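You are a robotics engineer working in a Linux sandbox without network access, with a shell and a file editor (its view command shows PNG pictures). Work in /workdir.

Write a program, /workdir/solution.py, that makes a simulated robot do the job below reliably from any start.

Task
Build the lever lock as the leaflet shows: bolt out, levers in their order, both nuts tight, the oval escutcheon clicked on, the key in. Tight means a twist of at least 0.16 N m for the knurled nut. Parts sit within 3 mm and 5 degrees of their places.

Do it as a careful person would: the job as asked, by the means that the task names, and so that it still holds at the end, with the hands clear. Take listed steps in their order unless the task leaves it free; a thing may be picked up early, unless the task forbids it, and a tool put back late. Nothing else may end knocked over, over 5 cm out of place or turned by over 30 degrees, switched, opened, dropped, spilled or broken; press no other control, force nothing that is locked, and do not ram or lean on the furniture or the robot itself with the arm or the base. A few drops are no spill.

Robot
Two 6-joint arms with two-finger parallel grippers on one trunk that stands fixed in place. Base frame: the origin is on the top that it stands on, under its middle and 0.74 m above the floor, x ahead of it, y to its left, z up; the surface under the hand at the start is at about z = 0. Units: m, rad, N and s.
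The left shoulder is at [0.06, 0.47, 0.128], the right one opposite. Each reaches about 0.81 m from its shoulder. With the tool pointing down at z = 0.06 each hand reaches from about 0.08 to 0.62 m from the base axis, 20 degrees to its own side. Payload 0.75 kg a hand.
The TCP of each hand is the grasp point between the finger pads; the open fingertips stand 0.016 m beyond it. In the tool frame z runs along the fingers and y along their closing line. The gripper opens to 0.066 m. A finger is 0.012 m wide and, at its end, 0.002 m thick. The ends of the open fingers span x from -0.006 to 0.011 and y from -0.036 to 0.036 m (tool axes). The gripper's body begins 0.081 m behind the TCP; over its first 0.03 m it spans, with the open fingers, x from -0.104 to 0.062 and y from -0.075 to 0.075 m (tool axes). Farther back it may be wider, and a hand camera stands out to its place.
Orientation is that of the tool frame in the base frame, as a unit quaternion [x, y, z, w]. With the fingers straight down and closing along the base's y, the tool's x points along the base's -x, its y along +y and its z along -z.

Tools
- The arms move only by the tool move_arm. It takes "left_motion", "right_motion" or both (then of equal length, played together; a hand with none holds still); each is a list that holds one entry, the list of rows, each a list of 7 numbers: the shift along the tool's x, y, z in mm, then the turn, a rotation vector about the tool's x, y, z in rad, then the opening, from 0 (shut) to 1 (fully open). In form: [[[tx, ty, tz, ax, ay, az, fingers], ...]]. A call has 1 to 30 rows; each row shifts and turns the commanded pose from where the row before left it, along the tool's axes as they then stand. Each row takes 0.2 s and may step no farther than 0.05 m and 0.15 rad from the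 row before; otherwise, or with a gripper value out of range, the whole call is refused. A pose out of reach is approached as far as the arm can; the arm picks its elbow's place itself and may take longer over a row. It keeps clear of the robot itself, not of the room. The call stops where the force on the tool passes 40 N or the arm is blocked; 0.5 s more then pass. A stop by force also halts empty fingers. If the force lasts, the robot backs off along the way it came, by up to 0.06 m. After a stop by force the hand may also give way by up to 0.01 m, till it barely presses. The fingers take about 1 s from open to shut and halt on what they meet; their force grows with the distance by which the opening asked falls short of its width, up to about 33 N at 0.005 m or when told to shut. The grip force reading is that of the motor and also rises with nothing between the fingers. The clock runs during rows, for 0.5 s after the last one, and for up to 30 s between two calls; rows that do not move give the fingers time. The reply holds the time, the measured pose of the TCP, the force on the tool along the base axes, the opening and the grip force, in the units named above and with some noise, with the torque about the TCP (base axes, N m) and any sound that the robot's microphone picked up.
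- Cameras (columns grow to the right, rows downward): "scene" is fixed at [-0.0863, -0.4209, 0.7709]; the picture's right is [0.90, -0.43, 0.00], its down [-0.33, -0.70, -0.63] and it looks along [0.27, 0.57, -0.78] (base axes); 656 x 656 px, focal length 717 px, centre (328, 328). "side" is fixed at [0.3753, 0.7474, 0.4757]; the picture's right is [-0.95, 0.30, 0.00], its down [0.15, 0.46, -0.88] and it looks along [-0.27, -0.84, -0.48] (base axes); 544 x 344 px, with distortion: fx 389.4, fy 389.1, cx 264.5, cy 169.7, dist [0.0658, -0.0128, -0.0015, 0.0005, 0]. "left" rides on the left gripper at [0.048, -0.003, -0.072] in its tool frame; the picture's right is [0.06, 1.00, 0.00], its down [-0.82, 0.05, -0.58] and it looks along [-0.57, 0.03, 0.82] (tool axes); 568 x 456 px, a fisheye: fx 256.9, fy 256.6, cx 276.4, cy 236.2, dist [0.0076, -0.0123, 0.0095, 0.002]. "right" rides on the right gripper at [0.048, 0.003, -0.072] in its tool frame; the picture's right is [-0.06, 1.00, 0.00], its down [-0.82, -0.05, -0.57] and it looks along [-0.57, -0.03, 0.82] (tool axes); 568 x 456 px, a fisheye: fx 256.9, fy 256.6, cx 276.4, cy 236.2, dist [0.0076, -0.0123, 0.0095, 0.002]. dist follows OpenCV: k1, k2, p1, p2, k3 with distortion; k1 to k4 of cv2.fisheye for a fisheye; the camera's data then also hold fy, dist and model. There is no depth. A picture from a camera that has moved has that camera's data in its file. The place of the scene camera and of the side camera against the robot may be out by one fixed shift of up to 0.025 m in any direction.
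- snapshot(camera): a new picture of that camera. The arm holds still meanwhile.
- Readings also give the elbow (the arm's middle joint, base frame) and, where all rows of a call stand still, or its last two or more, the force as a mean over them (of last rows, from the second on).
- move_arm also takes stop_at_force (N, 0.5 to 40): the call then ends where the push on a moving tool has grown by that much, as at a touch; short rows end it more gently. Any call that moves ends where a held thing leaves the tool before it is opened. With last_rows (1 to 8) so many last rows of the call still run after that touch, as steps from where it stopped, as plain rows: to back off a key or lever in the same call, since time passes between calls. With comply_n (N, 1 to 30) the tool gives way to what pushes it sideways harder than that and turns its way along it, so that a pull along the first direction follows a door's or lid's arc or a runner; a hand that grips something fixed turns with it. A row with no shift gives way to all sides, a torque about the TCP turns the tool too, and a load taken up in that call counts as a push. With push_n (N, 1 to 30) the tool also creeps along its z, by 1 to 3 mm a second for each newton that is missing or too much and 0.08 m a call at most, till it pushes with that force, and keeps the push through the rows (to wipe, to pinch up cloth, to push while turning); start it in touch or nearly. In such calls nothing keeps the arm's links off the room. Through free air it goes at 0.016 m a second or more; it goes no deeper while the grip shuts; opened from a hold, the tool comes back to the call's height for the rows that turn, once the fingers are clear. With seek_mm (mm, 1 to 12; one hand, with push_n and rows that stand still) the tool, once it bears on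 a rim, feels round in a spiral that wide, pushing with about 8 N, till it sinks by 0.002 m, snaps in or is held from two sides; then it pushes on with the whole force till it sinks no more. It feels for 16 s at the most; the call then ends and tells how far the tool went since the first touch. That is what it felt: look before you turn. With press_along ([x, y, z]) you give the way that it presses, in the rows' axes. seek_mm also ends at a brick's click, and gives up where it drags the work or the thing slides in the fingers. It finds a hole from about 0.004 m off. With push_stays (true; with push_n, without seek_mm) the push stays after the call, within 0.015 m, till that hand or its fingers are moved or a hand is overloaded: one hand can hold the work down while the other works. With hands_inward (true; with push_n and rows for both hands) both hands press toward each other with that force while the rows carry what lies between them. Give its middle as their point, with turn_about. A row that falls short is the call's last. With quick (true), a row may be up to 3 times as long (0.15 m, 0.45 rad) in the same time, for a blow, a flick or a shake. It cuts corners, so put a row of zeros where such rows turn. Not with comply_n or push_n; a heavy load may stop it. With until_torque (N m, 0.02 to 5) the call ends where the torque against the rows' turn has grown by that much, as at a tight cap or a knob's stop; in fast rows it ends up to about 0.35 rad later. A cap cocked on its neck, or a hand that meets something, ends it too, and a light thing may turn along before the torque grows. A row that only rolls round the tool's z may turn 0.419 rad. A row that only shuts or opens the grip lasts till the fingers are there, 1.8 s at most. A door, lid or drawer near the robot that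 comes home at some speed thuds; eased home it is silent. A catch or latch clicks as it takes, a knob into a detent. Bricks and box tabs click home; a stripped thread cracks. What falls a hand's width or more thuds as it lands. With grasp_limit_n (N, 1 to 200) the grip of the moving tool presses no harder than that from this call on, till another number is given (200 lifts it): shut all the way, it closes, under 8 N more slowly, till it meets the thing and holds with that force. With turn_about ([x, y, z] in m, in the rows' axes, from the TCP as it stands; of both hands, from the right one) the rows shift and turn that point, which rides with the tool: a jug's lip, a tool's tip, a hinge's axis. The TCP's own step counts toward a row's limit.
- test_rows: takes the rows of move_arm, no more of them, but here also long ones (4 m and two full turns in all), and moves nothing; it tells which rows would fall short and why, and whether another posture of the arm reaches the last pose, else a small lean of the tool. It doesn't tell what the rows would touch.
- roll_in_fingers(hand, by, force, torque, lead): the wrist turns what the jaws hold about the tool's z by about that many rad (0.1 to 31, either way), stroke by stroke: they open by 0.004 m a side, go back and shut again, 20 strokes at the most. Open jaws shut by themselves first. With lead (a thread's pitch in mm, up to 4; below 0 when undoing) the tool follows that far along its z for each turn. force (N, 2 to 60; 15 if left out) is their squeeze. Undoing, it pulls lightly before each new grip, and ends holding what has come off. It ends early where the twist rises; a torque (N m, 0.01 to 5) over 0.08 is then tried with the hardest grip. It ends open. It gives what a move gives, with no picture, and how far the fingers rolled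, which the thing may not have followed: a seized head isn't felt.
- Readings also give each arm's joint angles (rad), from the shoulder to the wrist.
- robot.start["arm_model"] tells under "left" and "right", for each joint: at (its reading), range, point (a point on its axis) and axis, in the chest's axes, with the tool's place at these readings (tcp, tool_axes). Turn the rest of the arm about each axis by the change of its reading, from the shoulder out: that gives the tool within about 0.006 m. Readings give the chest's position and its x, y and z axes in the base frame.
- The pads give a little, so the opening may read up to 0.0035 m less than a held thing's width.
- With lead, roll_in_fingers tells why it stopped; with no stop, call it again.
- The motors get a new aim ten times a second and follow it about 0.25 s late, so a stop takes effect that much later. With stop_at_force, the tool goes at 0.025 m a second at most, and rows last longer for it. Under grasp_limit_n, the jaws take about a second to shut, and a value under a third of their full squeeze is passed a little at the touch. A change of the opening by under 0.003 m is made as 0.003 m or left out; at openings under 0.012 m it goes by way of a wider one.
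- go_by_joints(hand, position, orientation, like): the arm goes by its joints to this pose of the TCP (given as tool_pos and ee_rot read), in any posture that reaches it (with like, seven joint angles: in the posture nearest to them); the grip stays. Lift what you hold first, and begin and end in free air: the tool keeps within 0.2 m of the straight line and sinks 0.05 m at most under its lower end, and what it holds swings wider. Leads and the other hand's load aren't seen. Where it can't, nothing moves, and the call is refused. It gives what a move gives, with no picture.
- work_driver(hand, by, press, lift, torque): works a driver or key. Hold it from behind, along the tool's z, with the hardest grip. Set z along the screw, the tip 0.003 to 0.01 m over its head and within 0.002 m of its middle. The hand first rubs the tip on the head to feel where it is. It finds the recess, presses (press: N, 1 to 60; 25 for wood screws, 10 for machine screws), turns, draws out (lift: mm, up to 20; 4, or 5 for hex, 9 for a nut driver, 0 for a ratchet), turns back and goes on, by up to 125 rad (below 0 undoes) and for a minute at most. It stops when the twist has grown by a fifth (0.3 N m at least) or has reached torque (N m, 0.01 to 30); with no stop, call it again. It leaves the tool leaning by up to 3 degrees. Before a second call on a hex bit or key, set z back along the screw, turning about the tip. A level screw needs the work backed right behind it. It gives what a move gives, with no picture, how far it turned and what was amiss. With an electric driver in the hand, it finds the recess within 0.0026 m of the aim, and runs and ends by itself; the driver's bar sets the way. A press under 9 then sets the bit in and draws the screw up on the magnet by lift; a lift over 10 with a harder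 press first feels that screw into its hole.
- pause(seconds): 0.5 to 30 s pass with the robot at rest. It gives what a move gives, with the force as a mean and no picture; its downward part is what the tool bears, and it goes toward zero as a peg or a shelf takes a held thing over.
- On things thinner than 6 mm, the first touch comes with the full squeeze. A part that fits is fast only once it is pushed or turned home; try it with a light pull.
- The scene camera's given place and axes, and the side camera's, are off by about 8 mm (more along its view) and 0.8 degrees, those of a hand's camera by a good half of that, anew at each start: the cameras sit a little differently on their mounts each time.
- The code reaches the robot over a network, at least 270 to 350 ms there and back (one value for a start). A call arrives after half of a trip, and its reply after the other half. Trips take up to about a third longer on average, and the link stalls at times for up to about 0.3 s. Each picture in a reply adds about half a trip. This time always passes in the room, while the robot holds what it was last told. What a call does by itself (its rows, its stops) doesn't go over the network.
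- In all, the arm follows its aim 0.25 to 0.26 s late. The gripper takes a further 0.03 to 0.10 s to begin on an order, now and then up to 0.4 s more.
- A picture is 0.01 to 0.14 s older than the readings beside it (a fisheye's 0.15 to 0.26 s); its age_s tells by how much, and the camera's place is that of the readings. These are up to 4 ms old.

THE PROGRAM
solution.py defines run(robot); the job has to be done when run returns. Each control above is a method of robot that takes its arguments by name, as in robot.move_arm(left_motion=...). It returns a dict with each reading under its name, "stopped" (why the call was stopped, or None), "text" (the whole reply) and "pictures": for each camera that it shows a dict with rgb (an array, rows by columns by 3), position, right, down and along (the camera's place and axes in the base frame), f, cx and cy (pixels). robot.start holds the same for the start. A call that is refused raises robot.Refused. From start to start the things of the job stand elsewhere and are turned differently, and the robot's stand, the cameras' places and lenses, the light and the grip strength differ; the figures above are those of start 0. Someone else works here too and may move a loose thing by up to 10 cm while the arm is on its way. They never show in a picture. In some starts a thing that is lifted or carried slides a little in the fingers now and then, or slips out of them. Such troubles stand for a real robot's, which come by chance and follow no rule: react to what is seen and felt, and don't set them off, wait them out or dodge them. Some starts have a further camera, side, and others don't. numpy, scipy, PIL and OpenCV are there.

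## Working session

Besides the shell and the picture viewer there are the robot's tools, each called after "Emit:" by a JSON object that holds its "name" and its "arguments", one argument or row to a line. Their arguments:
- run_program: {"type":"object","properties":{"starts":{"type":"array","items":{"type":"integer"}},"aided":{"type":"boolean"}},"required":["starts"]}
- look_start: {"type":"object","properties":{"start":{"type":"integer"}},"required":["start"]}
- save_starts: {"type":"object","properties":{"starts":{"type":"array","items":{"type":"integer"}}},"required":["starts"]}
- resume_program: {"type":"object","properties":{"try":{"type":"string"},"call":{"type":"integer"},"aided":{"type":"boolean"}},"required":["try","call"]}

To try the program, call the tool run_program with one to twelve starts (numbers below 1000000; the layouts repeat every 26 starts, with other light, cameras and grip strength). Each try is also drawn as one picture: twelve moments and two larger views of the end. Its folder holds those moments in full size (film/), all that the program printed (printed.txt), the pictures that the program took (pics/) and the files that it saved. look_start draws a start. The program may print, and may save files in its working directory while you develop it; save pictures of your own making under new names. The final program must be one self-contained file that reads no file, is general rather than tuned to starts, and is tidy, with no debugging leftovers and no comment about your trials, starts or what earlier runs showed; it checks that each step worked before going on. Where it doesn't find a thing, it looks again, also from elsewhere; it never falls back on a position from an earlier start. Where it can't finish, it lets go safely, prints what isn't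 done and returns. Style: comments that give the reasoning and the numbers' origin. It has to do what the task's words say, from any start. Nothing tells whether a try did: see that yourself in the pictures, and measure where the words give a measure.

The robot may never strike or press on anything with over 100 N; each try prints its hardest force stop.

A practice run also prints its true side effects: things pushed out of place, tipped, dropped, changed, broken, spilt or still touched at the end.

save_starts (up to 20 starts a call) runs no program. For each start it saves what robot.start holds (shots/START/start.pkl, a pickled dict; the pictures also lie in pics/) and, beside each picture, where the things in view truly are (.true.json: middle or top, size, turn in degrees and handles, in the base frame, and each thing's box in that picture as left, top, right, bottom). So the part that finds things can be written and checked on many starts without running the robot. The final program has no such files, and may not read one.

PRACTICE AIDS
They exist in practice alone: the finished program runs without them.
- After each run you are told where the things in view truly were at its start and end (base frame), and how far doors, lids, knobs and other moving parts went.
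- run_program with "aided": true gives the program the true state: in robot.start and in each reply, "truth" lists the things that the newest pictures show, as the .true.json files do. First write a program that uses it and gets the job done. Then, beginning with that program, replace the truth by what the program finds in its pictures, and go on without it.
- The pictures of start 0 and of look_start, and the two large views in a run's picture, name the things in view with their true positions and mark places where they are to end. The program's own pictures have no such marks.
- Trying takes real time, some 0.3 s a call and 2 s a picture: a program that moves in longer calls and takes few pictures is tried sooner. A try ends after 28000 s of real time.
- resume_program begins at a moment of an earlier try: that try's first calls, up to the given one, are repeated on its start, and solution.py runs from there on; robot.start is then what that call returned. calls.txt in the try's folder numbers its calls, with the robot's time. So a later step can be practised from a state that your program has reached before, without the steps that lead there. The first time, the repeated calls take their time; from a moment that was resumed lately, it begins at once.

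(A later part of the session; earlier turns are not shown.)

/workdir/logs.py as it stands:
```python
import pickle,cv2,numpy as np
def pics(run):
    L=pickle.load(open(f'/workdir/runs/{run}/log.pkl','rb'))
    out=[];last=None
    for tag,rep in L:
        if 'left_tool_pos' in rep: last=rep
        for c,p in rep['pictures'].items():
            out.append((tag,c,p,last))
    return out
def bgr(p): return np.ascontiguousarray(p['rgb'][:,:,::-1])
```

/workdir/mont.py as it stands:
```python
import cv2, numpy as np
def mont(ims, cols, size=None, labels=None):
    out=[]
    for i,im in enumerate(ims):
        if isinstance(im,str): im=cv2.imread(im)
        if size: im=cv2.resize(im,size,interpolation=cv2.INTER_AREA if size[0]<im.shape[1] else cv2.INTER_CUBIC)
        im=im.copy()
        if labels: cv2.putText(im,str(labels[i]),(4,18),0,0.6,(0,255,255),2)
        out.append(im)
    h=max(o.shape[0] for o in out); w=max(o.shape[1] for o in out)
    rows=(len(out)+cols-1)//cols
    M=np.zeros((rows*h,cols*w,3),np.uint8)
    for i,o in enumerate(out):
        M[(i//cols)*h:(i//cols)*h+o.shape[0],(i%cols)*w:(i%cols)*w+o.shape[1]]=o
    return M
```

```bash
cd /workdir && cat src/m_*.py src/n_*.py src/z_*.py ex/full.py
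```

```text
# --------------------------------------------------------------------------------------
# Handling
# --------------------------------------------------------------------------------------

# How far a part may be from where it is expected: mm along and degrees about x, y and z.
AT_REST = (5, 5, 2, 1.5, 1.5, 6)
JUST_SEEN = (1.5, 1.5, 1.5, 1, 1, 2)
ON_ITS_PINS = (0.5, 0.5, 4, 2, 2, 3)
IN_HAND = (1, 0.7, 1, 1, 2, 1.5)        # in the tool's axes, at the pads
SLID = (6, 1, 6, 3, 10, 3)


def slid_poses(view, shape, T, pads, others):
    """For each swing of a held part about the pads, the likeliest slide between them."""
    shifts = grid(np.arange(-7, 7.1, 0.7), [0], np.arange(-5, 9.1, 0.7)) @ pads[:3, :3].T
    for angle in (0, 3, -3, 6, -6, 10, -10, 14, -14, 19, -19, 24, -24, 30, -30):
        swung = pads @ turn(Y, angle) @ inverse(pads) @ T
        outline = index, pixels, _, weights = view.outline(shape, swung, others)
        if len(index):
            slides = view.project(carry(swung, shape.points[index]) + shifts[:, None]) - pixels
            scores = view.matches(outline, slides, 1) / weights.sum() - 0.005 * np.linalg.norm(shifts, axis=1)
            yield pose(shifts[scores.argmax()]) @ swung


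def check_hand(scene, arm):
    """Sees how the part sits in the fingers. It is taken to sit as before, unless it is seen
    clearly better once it has slid between the pads or swung about them."""
    part = arm.held
    if not arm.holds:
        raise Trouble("the %s slipped out of the fingers" % part.name)
    view, others = scene.look(arm), scene.things(part)
    pads, prior = arm.tool @ shift(PAD, 0, TIP - 3), arm.tool @ inverse(arm.anchor)
    firm, loose = (doubt(sigmas, inverse(prior) @ pads) for sigmas in (IN_HAND, SLID))
    part.pose = fit(part.shape, part.pose, [view], firm, prior=prior, others=others).pose
    best = view.evidence(part.close_up, part.pose, others)
    best += 30 + 0.3 * max(best, 0)
    for T in slid_poses(view, part.close_up, prior, pads, others):
        T = fit(part.close_up, T, [view], loose, (2, 1.5), prior, others).pose
        mm, degrees = gap(pads, T @ inverse(prior) @ pads)
        evidence = view.evidence(part.close_up, T, others) - 3 * mm - 2 * degrees
        if evidence > best:
            best, part.pose, arm.anchor = evidence, T, inverse(T) @ arm.tool
    arm.hold = inverse(part.pose) @ arm.tool


def check_place(scene, arm, part, first):
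    """Sees where exactly the part lies under the hand; gives by how much (mm, degrees) that differs."""
    view = scene.look(arm)
    found = scene.track(part, [view], part.pose, *((AT_REST, 24) if first else (JUST_SEEN, 8)))
    if first:
        rate(part, found, [Foreground(view, scene.ground())], scene.relief(part), scene.things(part))
    if found.rating < PLAUSIBLE - 0.1:
        raise Trouble("the %s is not where it was" % part.name)
    before, part.pose = part.pose, part.levelled(found.pose)
    return part.apart(before, part.pose)


def pick(scene, part, take):
    arm = take.arm
    part.pose, arm.fingers = part.pose @ take.alike, take.opening
    for _ in range(3):
        scene.travel(arm, above(part.pose @ take.hold, LOOK))
        if max(check_place(scene, arm, part, True)) < 8:
            break
    arm.reach(above(part.pose @ take.hold, 12), 2.2)
    check_place(scene, arm, part, False)
    tool = part.pose @ take.hold
    rise = scene.relief(part).rise(tool, (take.grip.width - 2, take.opening)) + 0.7
    if arm.reach(above(tool, np.clip(rise, 0, 2)), 1.0, stride=6) > 3:
        raise Trouble("the fingers do not get down beside the " + part.name)
    # The pads will centre the part between them and turn it square to them.
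    miss = as_step(inverse(part.pose @ take.hold) @ arm.tool)
    arm.grip(0)
    arm.held, arm.width = part, take.grip.width
    arm.hold = arm.anchor = take.hold @ as_pose(miss * (1, 0, 1, 0, 1, 0))
    if not arm.holds:
        raise Trouble("the grip missed the " + part.name)
    arm.reach(above(arm.tool, 40 if stands_in_holder(part) else 20), stride=8)
    check_hand(scene, arm)
    arm.anchor = arm.hold


def withdraw(scene, arm, height=35):
    """Takes the empty hand straight up."""
    arm.held, target = None, above(arm.tool, height)
    arm.reach(target if arm.line(target) else above(arm.tool, height / 2), 5, stride=10)


def let_go(scene, arm, spare):
    scene.carry_along(arm)
    arm.grip(arm.width + spare)
    withdraw(scene, arm)
    arm.grip(WIDEST)


def set_down(scene, arm, put):
    part = arm.held
    scene.travel(arm, above(put @ arm.hold, 12))
    check_hand(scene, arm)
    tool = put @ arm.hold
    arm.reach(above(tool, 5), 1.5)
    arm.reach(above(tool, max(scene.relief(part).rise(tool, (arm.width - 3, arm.width + 10)), -1)), stride=3, touching=True)
    let_go(scene, arm, 10)
    part.pose = put


def fetch(scene, part, in_doubt):
    """Gets the part into the left hand, held so that it can be seated."""
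    for _ in range(7):
        if in_doubt or part.pose is None or (len(part.rests) > 1 and not stands_in_holder(part)):
            find(scene, part)
        take = plan(scene, part)
        pick(scene, part, take)
        if take.put is None:
            return
        set_down(scene, take.arm, take.put)
        in_doubt = False
    raise Trouble("the %s does not come to lie upright" % part.name)


def wiggle(arm, at):
    """Rubs the part round the pose `at`, so that its holes find their pins."""
    path = []
    for a in np.linspace(0, 6 * np.pi, 28):
        size = np.sin(a / 6) ** 2 + 0.4 * (0 < a < 18)
        path.append(arm.solve(at @ shift(size * np.cos(a), size * np.sin(a)) @ turn(Z, 0.7 * size * np.sin(0.6 * a)) @ arm.hold, arm.q))
    if all(q is not None for q in path):
        arm.follow(path, stride=1.3, touching=True)


def align(scene, arm, hover):
    """Brings the held part to the pose over its seat, as exactly as friction allows."""
    for _ in range(3):
        arm.reach(hover @ arm.hold, 0.8)
        check_hand(scene, arm)
        off = as_step(inverse(hover) @ arm.held.pose)
        if np.hypot(*off[:2]) < 0.9 and np.abs(off[3:]).max() < 1:
            return


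def sink(scene, arm, seat, height):
    """Lowers the held part to that height over its seat; tells whether it got there."""
    part, aim = arm.held, shift(z=height) @ seat
    arm.reach(aim @ arm.hold, stride=4, touching=True)
    for tries_left in (2, 1, 0):
        check_hand(scene, arm)
        off = as_step(inverse(aim) @ part.pose)
        if off[2] < 1.5 and np.hypot(*off[3:5]) < 3:
            return True
        if tries_left:
            wiggle(arm, shift(z=-1.5) @ aim)
    return False


def lead_in(scene, arm):
    """Takes the held part over its pins or into its hole, down to where it is let go."""
    part = arm.held
    for _ in range(5):
        cost, seat, drop = seating(arm, part, arm.hold, arm.width, scene.relief(part))
        if cost == np.inf:
            raise Trouble("the %s cannot be seated as it is held" % part.name)
        hover = shift(z=part.entry + 3) @ seat
        if max(gap(part.pose, hover)) > 8:
            scene.travel(arm, shift(z=5) @ hover @ arm.hold)
            check_hand(scene, arm)
        align(scene, arm, hover)
        if part.name == "nut":      # it only goes as far as the thread's start
            drop = part.entry - 2
        heights = [h for h in (part.entry - 7, part.entry - 16) if h > drop + 3] + [drop]
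        if all(sink(scene, arm, seat, height) for height in heights):
            return seat, drop
        arm.reach(shift(z=hover[2, 3] - part.pose[2, 3]) @ arm.tool, 3, stride=6)
        check_hand(scene, arm)
    raise Trouble("the %s does not go in" % part.name)


def put_away(scene, arm):
    """After trouble: frees the hand, and sets down what it still holds as well as it can."""
    part = arm.held
    scene.carry_along(arm)
    if arm.holds:
        arm.reach(above(arm.tool, max(RIM + 20 - carry(part.pose, part.shape.corners)[:, 2].min(), 1)), 5, stride=8)
        check_hand(scene, arm)
        relief = scene.relief(part)
        puts = [shift(*HOLDER)] if part.name == "key" else [put for rest in part.rests for put in stages(part, rest, relief)]
        set_down(scene, arm, min(puts, key=lambda put: setting(arm, put, arm.hold, arm.width, relief) + gap(put, part.pose)[1] / 30))
    elif arm not in scene.parked:
        if part:                    # it will have fallen straight down
            part.pose = part.lying(part.pose, carry(part.pose, part.mark), scene.relief(part).under(part.middle[None], 0)[0])
        arm.held = None
        arm.grip(max(arm.opening + 4, arm.fingers))
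        withdraw(scene, arm, max(70 - arm.tool[2, 3], 5))

# --------------------------------------------------------------------------------------
# The leaflet's steps
# --------------------------------------------------------------------------------------

PITCH = 1.0                         # of the studs' thread, mm
TWIST = 0.25                        # N m; 0.16 is asked for, and the reading is good to about 0.05


def check_seat(scene, part, high=1.5):
    """Makes sure that the part is down in its place; if one picture leaves doubt, by more."""
    seat = min((part.seat @ alike for alike in part.alike), key=lambda T: gap(T, part.pose)[1])
    views = []
    for view in itertools.chain([scene.look(scene.left)], looks(scene, carry(seat, part.shape.middle), 62)):
        views.append(view)
        found = scene.track(part, views, seat, ON_ITS_PINS, 8)
        part.pose, off = found.pose, as_step(inverse(seat) @ found.pose)
        part.placed = found.support > 0.45 and np.hypot(*off[:2]) < 1.8 and off[2] < high and np.abs(off[3:]).max() < 4
        if part.placed:
            part.pose = seat
            return
        if len(views) == 3:
            break
    raise Trouble("the %s is not down in its place" % part.name)


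def place(scene, part):
    """From the left hand into the lock. A nut stays in the fingers, on top of its stud."""
    arm = scene.left
    seat, drop = lead_in(scene, arm)
    arm.heard = ""
    if part.name == "nut":
        arm.held, part.placed = None, True
        return
    if part.name == "bolt":
        # The levers' gates only go over its stump if it is right out, with its slot's end at the pivot.
        arm.reach(shift(0, 1.5, drop) @ seat @ arm.hold, stride=2, touching=True)
    let_go(scene, arm, 3)
    # The escutcheon stands 1 mm proud till it is clicked on.
    check_seat(scene, part, 2.5 if part.name == "escutcheon" else 1.5)


def screw_down(scene, nut):
    """Rolls the nut down its stud, about six turns, till it has twice held against the twist."""
    arm, held_against = scene.left, 0
    for _ in range(6):
        # The hand wanders a little with each stroke, so it is set true on the stud before each call.
        on_stud = shift(z=nut.pose[2, 3] - nut.seat[2, 3]) @ nut.seat
        tool = on_stud @ turn(Z, yaw_of(arm.tool @ DOWN)) @ nut.grips[0].holds[0]
        if gap(arm.tool, tool)[0] > 10:
            arm.fingers = nut.grips[0].width + 12
            scene.travel(arm, above(tool, 15))
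        if arm.fingers > 0:
            arm.reach(tool, 1.0, stride=4)
        reply = arm.read(scene.robot.roll_in_fingers(hand=arm.hand, by=20, force=15, lead=PITCH, torque=TWIST))
        arm.fingers, arm.slack = arm.opening, np.zeros(6)
        sunk = min(reply["fingers rolled"] * PITCH / (2 * np.pi), on_stud[2, 3] - nut.seat[2, 3])
        found = scene.track(nut, [scene.look(arm)], shift(z=-sunk) @ on_stud, ON_ITS_PINS, 8)
        nut.pose, nut.placed = found.pose, found.support > 0.4
        if not nut.placed:
            raise Trouble("the nut has come off its stud")
        held_against = held_against + 1 if "torque asked for" in (reply["stopped"] or "") else 0
        if held_against == 2:
            withdraw(scene, arm)
            arm.grip(WIDEST)
            try:
                return check_seat(scene, nut)
            finally:                # it is on its thread, whatever is seen
                nut.placed = True
    raise Trouble("the nut does not come tight")


def click_on(scene, part):
    """Presses the escutcheon with the shut fingers, whose tips bridge its slot, till it snaps in."""
    arm = scene.left
    tips = [part.seat @ downward(0, 0, 3, yaw) @ shift(-PAD, 0, -TIP) for yaw in (90, -90)]
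    tool = min(tips, key=lambda T: strain(arm, T, 30) + gap(T, arm.tool)[1] / 90)
    arm.grip(0)
    for aside in (0, 6, -6):
        if "snap" in arm.heard:
            break
        scene.travel(arm, above(shift(aside) @ tool, 12))
        scene.look(arm)
        arm.reach(above(shift(aside) @ tool, 2), 0.8)
        for force in (10, 18, 24, 30):
            if "snap" not in arm.heard:
                arm.play([arm.q] * 9, push_n=force)
        # The push has left the command far below the tool, so it takes a few moves to come off.
        arm.slack = np.zeros(6)
        arm.reach(above(tool, 35), 5, stride=15)
    arm.grip(WIDEST)
    check_seat(scene, part, 2.5)
    if "snap" not in arm.heard:
        raise Trouble("the escutcheon does not click on")


def assemble(scene, part):
    """One step, taken up again from wherever the part has got to if something goes wrong."""
    for attempt in range(6):
        try:
            for arm in scene.arms if attempt else ():
                put_away(scene, arm)
            if not part.placed:
                fetch(scene, part, attempt > 0)
                place(scene, part)
            if part.name == "nut":
                screw_down(scene, part)
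            if part.name == "escutcheon":
                click_on(scene, part)
            return True
        except Trouble as trouble:
            print("Trouble:", trouble)
    return False


def run(robot):
    scene = Scene(robot)
    to_do = list(scene.parts)
    try:
        survey(scene)
        while to_do and assemble(scene, to_do[0]):
            part = to_do.pop(0)
            if part.name == "cap":
                scene.fix(part)
    except (Trouble, robot.Refused) as trouble:
        print("Trouble:", trouble)
    for arm in scene.arms:
        try:
            put_away(scene, arm)
            scene.park(arm)
        except (Trouble, robot.Refused) as trouble:
            print("Trouble:", trouble)
    print("Not done: " + ", ".join(part.name for part in to_do) if to_do else "The lock is built.")
import pickle,time,traceback
np.set_printoptions(precision=2, suppress=True, linewidth=170)
LOG=[]; NOTES=[]; CTX={'tag':'','t0':time.time()}
def note(*a):
    s=' '.join(str(x) for x in a); NOTES.append(f"[{len(LOG)}] "+s)
_print=print
def print(*a): note('PRINT',*a); _print(f'[{len(LOG)}]',*a)
class Spy:
    def __init__(s,r): s.r=r; s.start=r.start; s.Refused=r.Refused; s.n=0; CTX['truth']=r.start.get('truth')
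    def __getattr__(s,k):
        f=getattr(s.r,k)
        def call(**a):
            t=time.time()
            if t-CTX['t0']>CTX.get('budget',4200): raise RuntimeError('budget')
            rep=f(**a); s.n+=1
            e={kk:v for kk,v in rep.items() if kk!='pictures'}
            e['pictures']={c:{**p,'rgb':cv2.imencode('.png',p['rgb'])[1]} for c,p in rep['pictures'].items()}
            LOG.append(dict(kind=k,args=a,rep=e,tag=CTX['tag'],t0=t-CTX['t0'],t1=time.time()-CTX['t0']))
            if k=='snapshot': CTX['truth']=rep.get('truth')
            if rep.get('stopped'): note('STOPPED',k,rep['stopped'])
            if rep.get('heard'): note('HEARD',rep['heard'])
            if k=='roll_in_fingers': note('rolled',rep.get('fingers rolled'),rep.get('strokes'))
            if 'push_n' in a: note('push',a['push_n'],rep['left_tool_pos'],rep['left_mean force'])
            return rep
        return call
def true_of(part):
    n={'bolt':'lock bolt','cap':'lock cap','nut':'knurled nut','escutcheon':'oval escutcheon','key':'six-lever key'}.get(part.name,part.name.replace(' lever','-tipped lever'))
    T=[t for t in (CTX['truth'] or []) if t['name']==n]
    if not T or 'C' not in CTX: return None
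    return [(np.array(t['centre'])*1000-CTX['C'],wrap(t['yaw']+90),t['tilt']) for t in T]
def tr(part,T):
    ts=true_of(part)
    if not ts or T is None: return ''
    m=carry(T,part.shape.middle); t=min(ts,key=lambda t:np.linalg.norm(t[0]-m))
    return f"| err {np.round(m-t[0],1)} yaw {wrap(yaw_of(T)-t[1]):.1f} tilt {tilt_of(T):.1f}/{t[2]}"
def where(part): return 'None' if part.pose is None else f'{np.round(part.middle,1)} y{yaw_of(part.pose):.0f} t{tilt_of(part.pose):.0f}'
def hook(cls,name,after,before=None):
    f=getattr(cls,name) if isinstance(cls,type) else cls[name]
    def g(*a,**k):
        if before: before(*a,**k)
        r=f(*a,**k)
        if after: after(r,*a,**k)
        return r
    if isinstance(cls,type): setattr(cls,name,g)
    else: cls[name]=g
G=globals()
def _look(view,scene,arm):
    LOG[-1].update(cam=view.pose.copy(),tool=arm.tool,opening=arm.opening,hand=arm.hand,mount=arm.mount,q=arm.q.copy(),parts=[None if p.pose is None else p.pose.copy() for p in scene.parts],fits=[],leaflet=scene.leaflet,state=arm.state.copy(),hold=arm.hold if arm.held else None)
hook(Scene,'look',_look); hook(Scene,'find_case',_look)
_learn=Arm.learn
def learn(arm,view,world):
    T=arm.tool; _learn(arm,view,world); note(f'  world {world.support:.2f} n{world.count:.0f} jump',as_step(inverse(T)@arm.tool))
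Arm.learn=learn
def keep(scene,part,T,s):
    for e in LOG[::-1]:
        if 'fits' in e: e['fits'].append((scene.parts.index(part),T.copy(),s)); break
def _track(f,scene,part,view,guess,*a,**k):
    keep(scene,part,f.pose,f.support)
    note(f'  track {part.name} {f.support:.2f} n{f.count:.0f} d',as_step(inverse(guess)@f.pose),tr(part,f.pose))
hook(Scene,'track',_track)
_fit=fit
def fit(*a,**k):
    f=_fit(*a,**k); CTX.setdefault('fits',[]).append(f); del CTX['fits'][:-20]; return f
def _hand(r,scene,arm):
    p=arm.held; f=[f for f in CTX['fits'] if f.pose is p.pose][0]; keep(scene,p,p.pose,f.support)
    note(f'  hand {p.name} {f.support:.2f} n{f.count:.0f}','SLID' if arm.anchor is not CTX['anchor'] else '','d',as_step(inverse(CTX['hold'])@arm.hold),'seat',as_step(inverse(p.seat)@p.pose),tr(p,p.pose))
hook(G,'check_hand',_hand,lambda scene,arm:CTX.update(hold=arm.hold,anchor=arm.anchor))
def _examine(fs,part,spot,F,*a):
    note(f'  examine {part.name} at',np.round(spot),len(F),[(float(round(f.rating,2)),int(tilt_of(f.pose))) for f in fs[:4]],tr(part,fs[0].pose if fs else None))
hook(G,'examine',_examine)
hook(G,'search',lambda r,scene,part,*a:note('search',part.name,where(part)))
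hook(G,'inspect',lambda r,scene,part:(note('inspect',part.name,r,where(part)),r and keep(scene,part,part.pose,1)))
_rate=rate
def rate(*a):
    f=_rate(*a); CTX['rating']=f.rating; return f
hook(G,'check_place',lambda r,scene,arm,part,first:first and note(f'  rating {CTX["rating"]:.2f}'))
hook(G,'plan',lambda t,scene,part:note('take',t.arm.hand,f'{t.cost:.1f} lean {lean_of(part.pose@t.alike@t.hold):.0f}',as_step(t.hold),t.opening,None if t.put is None else as_step(t.put),f'{time.time()-CTX["tp"]:.1f}s'),lambda *a:CTX.update(tp=time.time()))
hook(G,'seating',None)
for _n in ('pick','set_down','lead_in','wiggle','check_seat','screw_down','click_on','put_away','find'): hook(G,_n,None,lambda *a,_n=_n,**k:note('--',_n))
def _assemble(scene,part):
    CTX['tag']=part.name; note('=====',part.name,int(time.time()-CTX['t0']),'s')
    if len(LOG): open('notes.txt','w').write('\n'.join(NOTES)+'\n')
hook(G,'assemble',None,_assemble)
_follow=Arm.follow
def follow(arm,path,*a,**k):
    q0=arm.q.copy(); s0=arm.slack.copy(); r=_follow(arm,path,*a,**k); T=arm.tool_at(path[-1]); A=arm.tool
    LOG[-1].update(q0=q0,goal=np.array(path[-1]),q1=arm.q.copy(),band=arm.band.copy(),slack0=s0,touching=k.get('touching',False),hand=arm.hand)
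    note(f'move {gap(arm.tool_at(q0),T)[0]:.1f} miss',A[:3,3]-T[:3,3],f'{gap(A,T)[1]:.2f}deg F',LOG[-1]['rep'][arm.hand+'_wrist_force'],f'open {arm.opening:.1f}'); return r
Arm.follow=follow
hook(Arm,'grip',lambda r,arm,o:note('grip',round(o,1),f'-> {arm.opening:.1f}',LOG[-1]['rep'][arm.hand+'_finger_force']))
work=run
def run(robot):
    spy=Spy(robot); t=CTX['t0']=time.time()
    C=[t for t in robot.start.get('truth') or [] if t['name']=='lever lock case']
    if C: CTX['C']=np.r_[np.array(C[0]['centre'][:2])*1000,12]
    try: work(spy)
    except Exception: note(traceback.format_exc()); _print(traceback.format_exc()[-700:])
    finally:
        pickle.dump(LOG,open('log.pkl','wb')); open('notes.txt','w').write('\n'.join(NOTES)+'\n'); _print('calls',len(LOG),'secs',int(time.time()-t))
def work(robot):
    scene = Scene(robot); survey(scene); bad=[]
    for part in scene.parts:
        ok=assemble(scene, part)
        if not ok:
            bad.append(part.name)
            for arm in scene.arms: put_away(scene, arm)
        if part.name=='cap':
            if not ok: break
            scene.fix(part)
    for arm in scene.arms:
        put_away(scene, arm); scene.park(arm)
    print('BAD',bad)
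```

```bash
cd /workdir && cat dev.py; ls; ls ex v | head -100
```

```text
import pickle,glob,sys,os
_src=sorted(glob.glob('/workdir/src/[a-y]_*.py'))
for _f in _src: exec(compile(open(_f).read(),_f,'exec'))
from mont import mont
from logs import pics,bgr
np.set_printoptions(precision=2, suppress=True, linewidth=170)
def rect(v,T,x0,x1,y0,y1,sc=8,grid=10):
    """top view of plane z=0 of frame T; picture up = +x, left = +y"""
    xs=np.arange(x1,x0,-1/sc); ys=np.arange(y1,y0,-1/sc)
    P=np.stack([*np.meshgrid(xs,ys,indexing='ij'),np.zeros((len(xs),len(ys)))],-1)
    im=v.sample(v.rgb,v.project(carry(T,P)),cv2.INTER_CUBIC)
    im=np.ascontiguousarray(np.clip(im,0,255).astype(np.uint8)[:,:,::-1])
    if grid:
        o=im.copy()
        for x in np.arange(np.ceil(x0/grid)*grid,x1,grid):
            r=int(round((x1-x)*sc)); cv2.line(o,(0,r),(im.shape[1],r),(0,0,255),1); cv2.putText(im,str(int(x)),(0,r-2),0,0.45,(255,255,0),1)
        for y in np.arange(np.ceil(y0/grid)*grid,y1,grid):
            c=int(round((y1-y)*sc)); cv2.line(o,(c,0),(c,im.shape[0]),(0,0,255),1); cv2.putText(im,str(int(y)),(c+2,12),0,0.45,(255,255,0),1)
        im=cv2.addWeighted(im,0.7,o,0.3,0)
    return im
def overlay(v,items,sc=3,crop=None,rot=True,pad=15):
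    im=cv2.resize(np.clip(v.rgb,0,255).astype(np.uint8)[:,:,::-1],None,fx=sc,fy=sc,interpolation=cv2.INTER_CUBIC)
    allp=[]
    cols=[(0,0,255),(255,0,255),(0,255,0),(255,255,0),(0,255,255)]
    for k,(sh,T) in enumerate(items):
        s=sh.seen_from(carry(inverse(T),v.eye))
        uv=v.project(carry(T,sh.points[s]))
        if k==0: allp=uv
        for u in uv: cv2.circle(im,tuple(int(round(c*4)) for c in np.clip((u+0.5)*sc-0.5,-1e4,1e4)),4,cols[k%5],-1,cv2.LINE_AA,2)
    if crop is True:
        lo=np.maximum(allp.min(0)-pad,0);hi=allp.max(0)+pad; crop=(lo[0],lo[1],hi[0],hi[1])
    if crop is not None:
        x0,y0,x1,y1=[int(c*sc) for c in crop]; im=im[y0:y1,x0:x1]
    return cv2.rotate(im,cv2.ROTATE_180) if rot else im
def zoom(v,crop,sc=4,grid=20):
    x0,y0,x1,y1=crop
    im=cv2.resize(np.clip(v.rgb[y0:y1,x0:x1],0,255).astype(np.uint8)[:,:,::-1],None,fx=sc,fy=sc,interpolation=cv2.INTER_CUBIC)
    for x in range(-(-x0//grid)*grid,x1,grid):
        c=int((x-x0+0.5)*sc); cv2.putText(im,str(x),(c+2,12),0,0.45,(255,255,0),1)
        for y in range(-(-y0//grid)*grid,y1,grid):
            r=int((y-y0+0.5)*sc); cv2.drawMarker(im,(c,r),(0,0,255),cv2.MARKER_CROSS,7)
    for y in range(-(-y0//grid)*grid,y1,grid):
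        cv2.putText(im,str(y),(0,int((y-y0+0.5)*sc)-2),0,0.45,(255,255,0),1)
    return im
def dark_mask(v,th=62):
    """crude finger mask for offline work"""
    g=cv2.GaussianBlur(v.rgb,(0,0),1.0)
    m=((g.max(2)<th)&((g[...,1]-g[...,0])<4)).astype(np.uint8)
    m=cv2.morphologyEx(m,cv2.MORPH_OPEN,np.ones((5,5),np.uint8))
    n,l=cv2.connectedComponents(m)
    keep=set(l[:,0])|set(l[:,-1])|set(l[-1]); keep.discard(0)
    return np.isin(l,list(keep))
def common_mask(V,th=0.85):
    med=np.percentile(np.array([v.rgb.max(2) for v in V]),75,axis=0)
    m=(med<75).astype(np.uint8)
    m=cv2.dilate(m,np.ones((7,7),np.uint8))
    for v in V: v.free[m>0]=0
def bundle(make,params,free,obs,rounds=(2,1.5,1.5),fixpose=False,verbose=True,psig=3.0,slack=None,skip=()):
    """make(params,counts)->Shape ; obs: list of [view,T,others]; refines params[free] and each T"""
    p0=dict(params); params=dict(params); glare=np.zeros(len(obs)); T0=[o[1].copy() for o in obs]
    for reach in rounds:
        S=make(params,None)
        dS=[]
        for k in free:
            q=dict(params); q[k]+=0.02; dS.append((make(q,S.counts).points-S.points)/0.02)
        dS=np.array(dS).reshape(len(free),len(S.points),3)
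        tr=[]
        for v,T,oth in obs:
            idx,px,n,w=v.outline(S,T,oth); off,f,sg=v.trace(px,n,reach)
            tr.append((idx,n,(px*n).sum(1)+off,w*f,sg))
        dp=np.zeros(len(free)); N=len(free)+7*len(obs)
        for it in range(5):
            H=np.zeros((N,N)); g=np.zeros(N); rms=[]
            pts=S.points+np.tensordot(dp,dS,1)
            for j,(o,(idx,n,aim,w,sg)) in enumerate(zip(obs,tr)):
                v,T,_=o; P=pts[idx]; at=v.project(carry(T,P))
                ac=np.stack([((v.project(carry(T,P+0.05*a))-at)*n).sum(1) for a in (X,Y,Z)],1)/0.05
                J=np.c_[(dS[:,idx]*ac).sum(2).T,ac,np.radians(np.cross(P,ac)),-sg]
                r=aim-(at*n).sum(1)+glare[j]*sg
                ww=w/(1+(r/(0.3*reach+0.1))**2)**2
                ii=np.r_[np.arange(len(free)),len(free)+7*j+np.arange(7)]
                H[np.ix_(ii,ii)]+=J.T@(J*ww[:,None]); g[ii]+=J.T@(ww*r)
                sl=np.r_[[1e-3]*6 if fixpose else (slack if slack is not None else [50]*6),0.4]
                jj=ii[-7:]; H[jj,jj]+=1/sl**2; g[jj]-=np.r_[as_step(inverse(T0[j])@T),glare[j]]/sl**2
                rms.append(np.sqrt((ww*r*r).sum()/max(ww.sum(),1e-6)))
            for i,k in enumerate(free):
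                H[i,i]+=1/psig**2; g[i]-=(params[k]+dp[i]-p0[k])/psig**2
            st=np.linalg.solve(H,g); dp+=st[:len(free)]
            for j,o in enumerate(obs):
                s=st[len(free)+7*j:][:7]; o[1]=o[1]@as_pose(s[:6]); glare[j]+=s[6]
        for i,k in enumerate(free): params[k]+=dp[i]
    sg=np.sqrt(np.diag(np.linalg.inv(H)))
    if verbose:
        print(' '.join(f"{k}={params[k]:.2f}({sg[i]:.2f})" for i,k in enumerate(free)))
        print('rms',np.array(rms),'glare',glare)
    return params
def tool(rep,h='left'): return pose(1000*np.array(rep[h+'_tool_pos']),Rotation.from_quat(rep[h+'_ee_rot']).as_matrix())
def joints(rep,h='left'): return np.array(rep[h+'_joint angles'])[MOVING]
def startof(s): return pickle.load(open(f'/workdir/shots/{s}/start.pkl','rb'))
def plot(series,size=(560,380),title=''):
    """series: list of (x,y) arrays"""
    im=np.full((size[1],size[0],3),255,np.uint8); xs=np.concatenate([s[0] for s in series]); ys=np.concatenate([s[1] for s in series])
    x0,x1,y0,y1=xs.min(),xs.max(),np.nanmin(ys),np.nanmax(ys); x1+=1e-9; y1+=1e-9
    f=lambda x,y:(int(45+(x-x0)/(x1-x0)*(size[0]-55)),int(size[1]-25-(y-y0)/(y1-y0)*(size[1]-50)))
    def ticks(a,b):
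        st=10**np.floor(np.log10((b-a)/4)); st*=[m for m in (1,2,5,10) if (b-a)/st/m<9][0]; return np.arange(np.ceil(a/st)*st,b,st)
    for t in ticks(x0,x1): cv2.line(im,f(t,y0),f(t,y1),(220,220,220)); cv2.putText(im,'%g'%round(t,6),(f(t,y0)[0]-10,size[1]-8),0,.4,(0,0,0))
    for t in ticks(y0,y1): cv2.line(im,f(x0,t),f(x1,t),(220,220,220)); cv2.putText(im,'%g'%round(t,6),(2,f(x0,t)[1]+4),0,.4,(0,0,0))
    for k,(x,y) in enumerate(series):
        c=[(200,0,0),(0,0,220),(0,150,0),(180,0,180),(0,150,200),(0,0,0)][k%6]
        for i in range(len(x)):
            cv2.circle(im,f(x[i],y[i]),2,c,-1)
            if i: cv2.line(im,f(x[i-1],y[i-1]),f(x[i],y[i]),c,1,cv2.LINE_AA)
    cv2.putText(im,title,(50,15),0,.5,(0,0,0)); return im
def handviews(run,hand=None,pick=None):
    """calibrated views: returns list of (tag,hand,view,last,mount); view.pose = read tool @ true mount"""
    P=pics(run); M={}; out=[]
    for c in ('left','right'):
        Q=[p for p in P if p[1]==c and p[3][c+'_opening']>0.045]
        fs=[]
        for tag,_,p,last in Q[::max(1,len(Q)//4)]:
            v=View(p); f=find_fingers(v,tool(last,c),last[c+'_opening']*1000); fs.append((f.support,inverse(f.pose)@v.pose))
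        if fs: M[c]=max(fs,key=lambda x:x[0])[1]
    for i,(tag,c,p,last) in enumerate(P):
        if c not in M or (hand and c!=hand) or (pick is not None and i not in pick): continue
        v=View(p); v.given=v.pose; T=tool(last,c); v.pose=T@M[c]; blank_fingers(v,T,last[c+'_opening']*1000)
        out.append((tag,c,v,last,M[c]))
    return out
def log(run):
    if isinstance(run,int): run=os.path.basename(sorted(glob.glob('/workdir/runs/%03d_*'%run))[0])
    return pickle.load(open(f'/workdir/runs/{run}/log.pkl','rb'))
def viewof(e):
    (c,p),=e['rep']['pictures'].items()
    v=View({**p,'rgb':cv2.imdecode(p['rgb'],1)})
    if 'cam' in e: v.pose=e['cam'].copy(); blank_fingers(v,e['tool'],e['opening'])
    return v
def img(v,sc=1): return cv2.rotate(cv2.resize(v.rgb.astype(np.uint8)[:,:,::-1],None,fx=sc,fy=sc,interpolation=cv2.INTER_CUBIC),cv2.ROTATE_180)
KIT=kit(); WORLD=Shape(fixture_prisms()+board_prisms())
def show(e,sc=2,crop=None,world=False):
    v=viewof(e); items=[(KIT[i].shape,T) for i,T,s in e.get('fits',[])]
    if world or not items: items.append((WORLD,np.eye(4)))
    return overlay(v,items,sc,crop,pad=40)
def views(run): return [(e,viewof(e)) for e in log(run) if 'cam' in e]
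NAMES={'bolt':'lock bolt','cap':'lock cap','nut':'knurled nut','escutcheon':'oval escutcheon','key':'six-lever key'}
def tname(n): return NAMES.get(n,n.replace(' lever','-tipped lever'))
def truths(L):
    """name -> list of (centre in world, yaw, tilt), first seen in the log"""
    T={}
    for e in L:
        for t in e['rep'].get('truth') or []:
            l=T.setdefault(t['name'],[])
            if (t['name']=='knurled nut' and all(np.linalg.norm(np.array(t['centre'])-u['centre'])>0.01 for u in l)) or not l: l.append(t)
    C=np.r_[np.array(T['lever lock case'][0]['centre'][:2])*1000,12]
    return {n:[(np.array(t['centre'])*1000-C,wrap(t['yaw']+90),t.get('tilt',0)) for t in l] for n,l in T.items()}
def crop_at(v,P,r=30,size=240):
    u=v.project(P); d=np.linalg.norm(P-v.eye); k=r*257/d
    if not v.is_free(u[None])[0]: return None
    M=np.array([[-2*k/size,0,u[0]+k],[0,-2*k/size,u[1]+k]])
    return cv2.warpAffine(v.rgb.astype(np.uint8)[:,:,::-1].copy(),M,(size,size),flags=cv2.INTER_CUBIC|cv2.WARP_INVERSE_MAP)
RUNS=[f'013_start{s}' for s in range(6)]+[f'014_start{s}' for s in (6,13,15,18,19,20,21,28,29,30)]
class FakeRobot:
    def __init__(s,n): s.start=startof(n if os.path.exists(f'/workdir/shots/{n}') else n%26)
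def offline(run):
    L=log(run); n=int(run.split('start')[1]); sc=Scene(FakeRobot(n)); V=[(e,viewof(e)) for e in L if 'cam' in e]
    for a in sc.arms:
        E=[e for e,v in V if e['hand']==a.hand]
        if E: e=E[0]; a.mount=e['mount']; a.state[:3]=0; 
    C=np.array((211,80,12) if n%26 in (0,1,6,10,11,13,20,22,23,24) else (261,130,12))
    for a in sc.arms: a.state[:3]=-C
    return sc,V,truths(L)
def state_at(run,n,L=None):
    """the Scene as it was at call number n (1-based, as in the notes)"""
    L=L or log(run); s=int(run.split('start')[1]); sc=Scene(FakeRobot(s))
    for e in L[:n]:
        if 'cam' in e:
            a=sc.left if e['hand']=='left' else sc.right
            a.mount=e['mount']; a.state=e['state'].copy(); a.q_seen=e['q'].copy(); sc.leaflet=e['leaflet']
            for p,T in zip(sc.parts,e['parts']): p.pose=None if T is None else T.copy()
            for i,T,_ in e['fits']: sc.parts[i].pose=T.copy()
        if 'left_tool_pos' in e['rep']:
            for a in sc.arms: a.read(e['rep'])
    return sc
__pycache__
anch5.py
cams5.pkl
cams5b.pkl
case_fit.pkl
case_fit2.pkl
case_fit3.pkl
dev.py
ex
fg.py
finger.pkl
inhand.pkl
inhand2.pkl
inhand_r0.pkl
inhand_r1.pkl
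logs.py
m_bolt.py
m_case.py
m_case2.py
m_case3.py
m_finger.py
m_parts.py
mk.sh
mont.py
o1
o14
o2
old
pics
runs
s1.py
s10.py
s11.py
s12.py
s13.py
s14.py
s15.py
s2.py
s3.py
s4.py
s5.py
s5b.py
s6.py
s7.py
s8.py
s9.py
s9b.py
shots
solution.py
src
start0
t.py
t2.py
t3.py
t4.py
t5.py
t6.py
t8.pkl
truth.py
v
ex:
e1.py
e2.py
e3.py
full.py
probe.py

v:
013_start0.pkl
013_start1.pkl
013_start2.pkl
013_start3.pkl
013_start4.pkl
013_start5.pkl
014_start13.pkl
014_start15.pkl
014_start18.pkl
014_start19.pkl
014_start20.pkl
014_start21.pkl
014_start28.pkl
014_start29.pkl
014_start30.pkl
014_start6.pkl
B.pkl
D.pkl
a.png
a1.png
a2.png
b.png
bolt.pkl
col.pkl
det.txt
found_013_start0.pkl
found_013_start1.pkl
found_013_start2.pkl
found_013_start3.pkl
found_013_start4.pkl
found_013_start5.pkl
found_014_start13.pkl
found_014_start15.pkl
found_014_start18.pkl
found_014_start19.pkl
found_014_start20.pkl
found_014_start21.pkl
found_014_start28.pkl
found_014_start29.pkl
found_014_start30.pkl
found_014_start6.pkl
rows.pkl
```

```bash
cd /workdir && ls runs | tail -20; cat s13.py; cat s14.py; cat mk.sh; grep -n "=====\|PRINT\|STOPPED\|HEARD\|rolled" runs/017_start13/notes.txt | sed -n 1,200p | cut -c1-220
```

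```text
014_start30
014_start6
015_start11
015_start12
015_start9
016_start1
016_start2
016_start3
016_start4
016_start8
016_start9
017_start1
017_start13
017_start2
017_start21
017_start3
017_start4
017_start8
017_start9
018_start8
from dev import *
import time,sys
for g in KIT[0].grips[2:]+KIT[10].grips[2:]: print([ (H[:3,1].round(),H[:3,2].round()) for H in g.holds])
def chain(sc,p):
    out=''
    for k in range(5):
        t0=time.time()
        try: t=plan(sc,p)
        except Trouble as e: return out+' FAIL'
        out+=f' [{t.arm.hand[0]} w{t.grip.width} c{t.cost:.1f} lean{lean_of(p.pose@t.alike@t.hold):.0f}'
        if t.put is None: return out+f' seat {time.time()-t0:.0f}s]'
        out+=f'->{lean_of(t.put@t.hold):.0f} at {carry(t.put,p.shape.middle)[:2].round()} t{tilt_of(t.put):.0f} {time.time()-t0:.0f}s]'; p.pose=t.put
    return out+' LOOP'
if __name__=='__main__':
    sc=state_at('016_start2',21); print(chain(sc,sc.parts[0]))
from s13 import *
for run in RUNS:
    sc,V,TR=offline(run); V=[v for e,v in V]; sc.leaflet=find_leaflet(V)
    F=[Foreground(v,sc.ground()) for v in V]
    for part in sorted(sc.parts,key=lambda p:("cap","lever","bolt","escutcheon","block","nut","key","comb").index(p.name.split()[-1])): search(sc,part,F)
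    pickle.dump((sc.leaflet,[p.pose for p in sc.parts]),open('v/%s.pkl'%run,'wb'))
    for p in sc.parts:
        if p.pose is None: print(run,p.name,'NONE',flush=True); continue
        err=min(np.linalg.norm(t[0]-p.middle) for t in TR[tname(p.name)])
        c=chain(sc,p)
        if err>4 or 'FAIL' in c or 'LOOP' in c or c.count('[')>1+(p.name=='nut'): print(run,p.name,f'err {err:.0f}',c,flush=True)
        p.pose=p.seat
        if p.name=='cap': sc.fix(p)
#!/bin/bash
# mk.sh [experiment]: build solution.py
cd /workdir
if [ -z "$1" ]; then cat src/[a-y]_*.py > solution.py; else cat src/[a-y]_*.py src/z_log.py ex/$1.py > solution.py; fi
python3 -m py_compile solution.py && wc -l solution.py
50:[18] ===== spring comb 202 s
101:[51] ===== ward block 359 s
119:[62] PRINT Trouble: the fingers do not get down beside the ward block
141:[75] PRINT Trouble: the fingers do not get down beside the ward block
163:[88] PRINT Trouble: the fingers do not get down beside the ward block
185:[101] PRINT Trouble: the fingers do not get down beside the ward block
207:[114] PRINT Trouble: the fingers do not get down beside the ward block
230:[126] PRINT Trouble: the fingers do not get down beside the ward block
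235:[128] ===== bolt 577 s
259:[142] PRINT Trouble: the bolt cannot be seated as it is held
429:[258] PRINT Trouble: the bolt does not go in
547:[336] ===== red lever 1606 s
563:[344] PRINT Trouble: the red lever cannot be seated as it is held
628:[387] ===== white lever 1840 s
670:[414] ===== blue lever 1956 s
712:[441] ===== black lever 2038 s
746:[461] ===== green lever 2094 s
759:[469] PRINT Trouble: the fingers do not get down beside the green lever
781:[480] PRINT Trouble: the fingers do not get down beside the green lever
803:[491] PRINT Trouble: the fingers do not get down beside the green lever
825:[502] PRINT Trouble: the fingers do not get down beside the green lever
847:[513] PRINT Trouble: the fingers do not get down beside the green lever
869:[524] PRINT Trouble: the fingers do not get down beside the green lever
874:[526] ===== purple lever 2222 s
887:[534] PRINT Trouble: the fingers do not get down beside the purple lever
909:[545] PRINT Trouble: the fingers do not get down beside the purple lever
963:[578] ===== cap 2381 s
999:[602] ===== nut 2474 s
1064:[646] rolled 16.755 6
1070:[651] STOPPED roll_in_fingers it turns too hard, or the strokes slip, at about 0.18 N m
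1071:[651] rolled 17.349 8
1076:[655] STOPPED roll_in_fingers the twist at the wrist rose to the torque asked for
1077:[655] rolled 5.952 4
1081:[658] STOPPED roll_in_fingers the twist at the wrist rose to the torque asked for
1082:[658] rolled 0.96 2
1090:[662] ===== nut 3082 s
1162:[712] STOPPED roll_in_fingers the grip shut on nothing
1163:[712] rolled 4.538 2
1166:[713] PRINT Trouble: the nut has come off its stud
1181:[720] PRINT Trouble: the nut is not where it was
1241:[758] STOPPED roll_in_fingers the grip shut on nothing
1242:[758] rolled 4.538 2
1245:[759] PRINT Trouble: the nut has come off its stud
1300:[800] STOPPED roll_in_fingers the grip shut on nothing
1301:[800] rolled 1.047 1
1304:[801] PRINT Trouble: the nut has come off its stud
1340:[823] PRINT Trouble: no way to take the nut
1350:[827] PRINT Trouble: no way to take the nut
1355:[829] ===== escutcheon 3846 s
1440:[897] PRINT Trouble: the escutcheon is not down in its place
1450:[901] PRINT Trouble: no way to take the escutcheon
1460:[905] PRINT Trouble: no way to take the escutcheon
1470:[909] PRINT Trouble: no way to take the escutcheon
1480:[913] PRINT Trouble: no way to take the escutcheon
1490:[917] PRINT Trouble: no way to take the escutcheon
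1495:[919] ===== key 4107 s
1501:[922] PRINT Trouble: the key is not where it was
```

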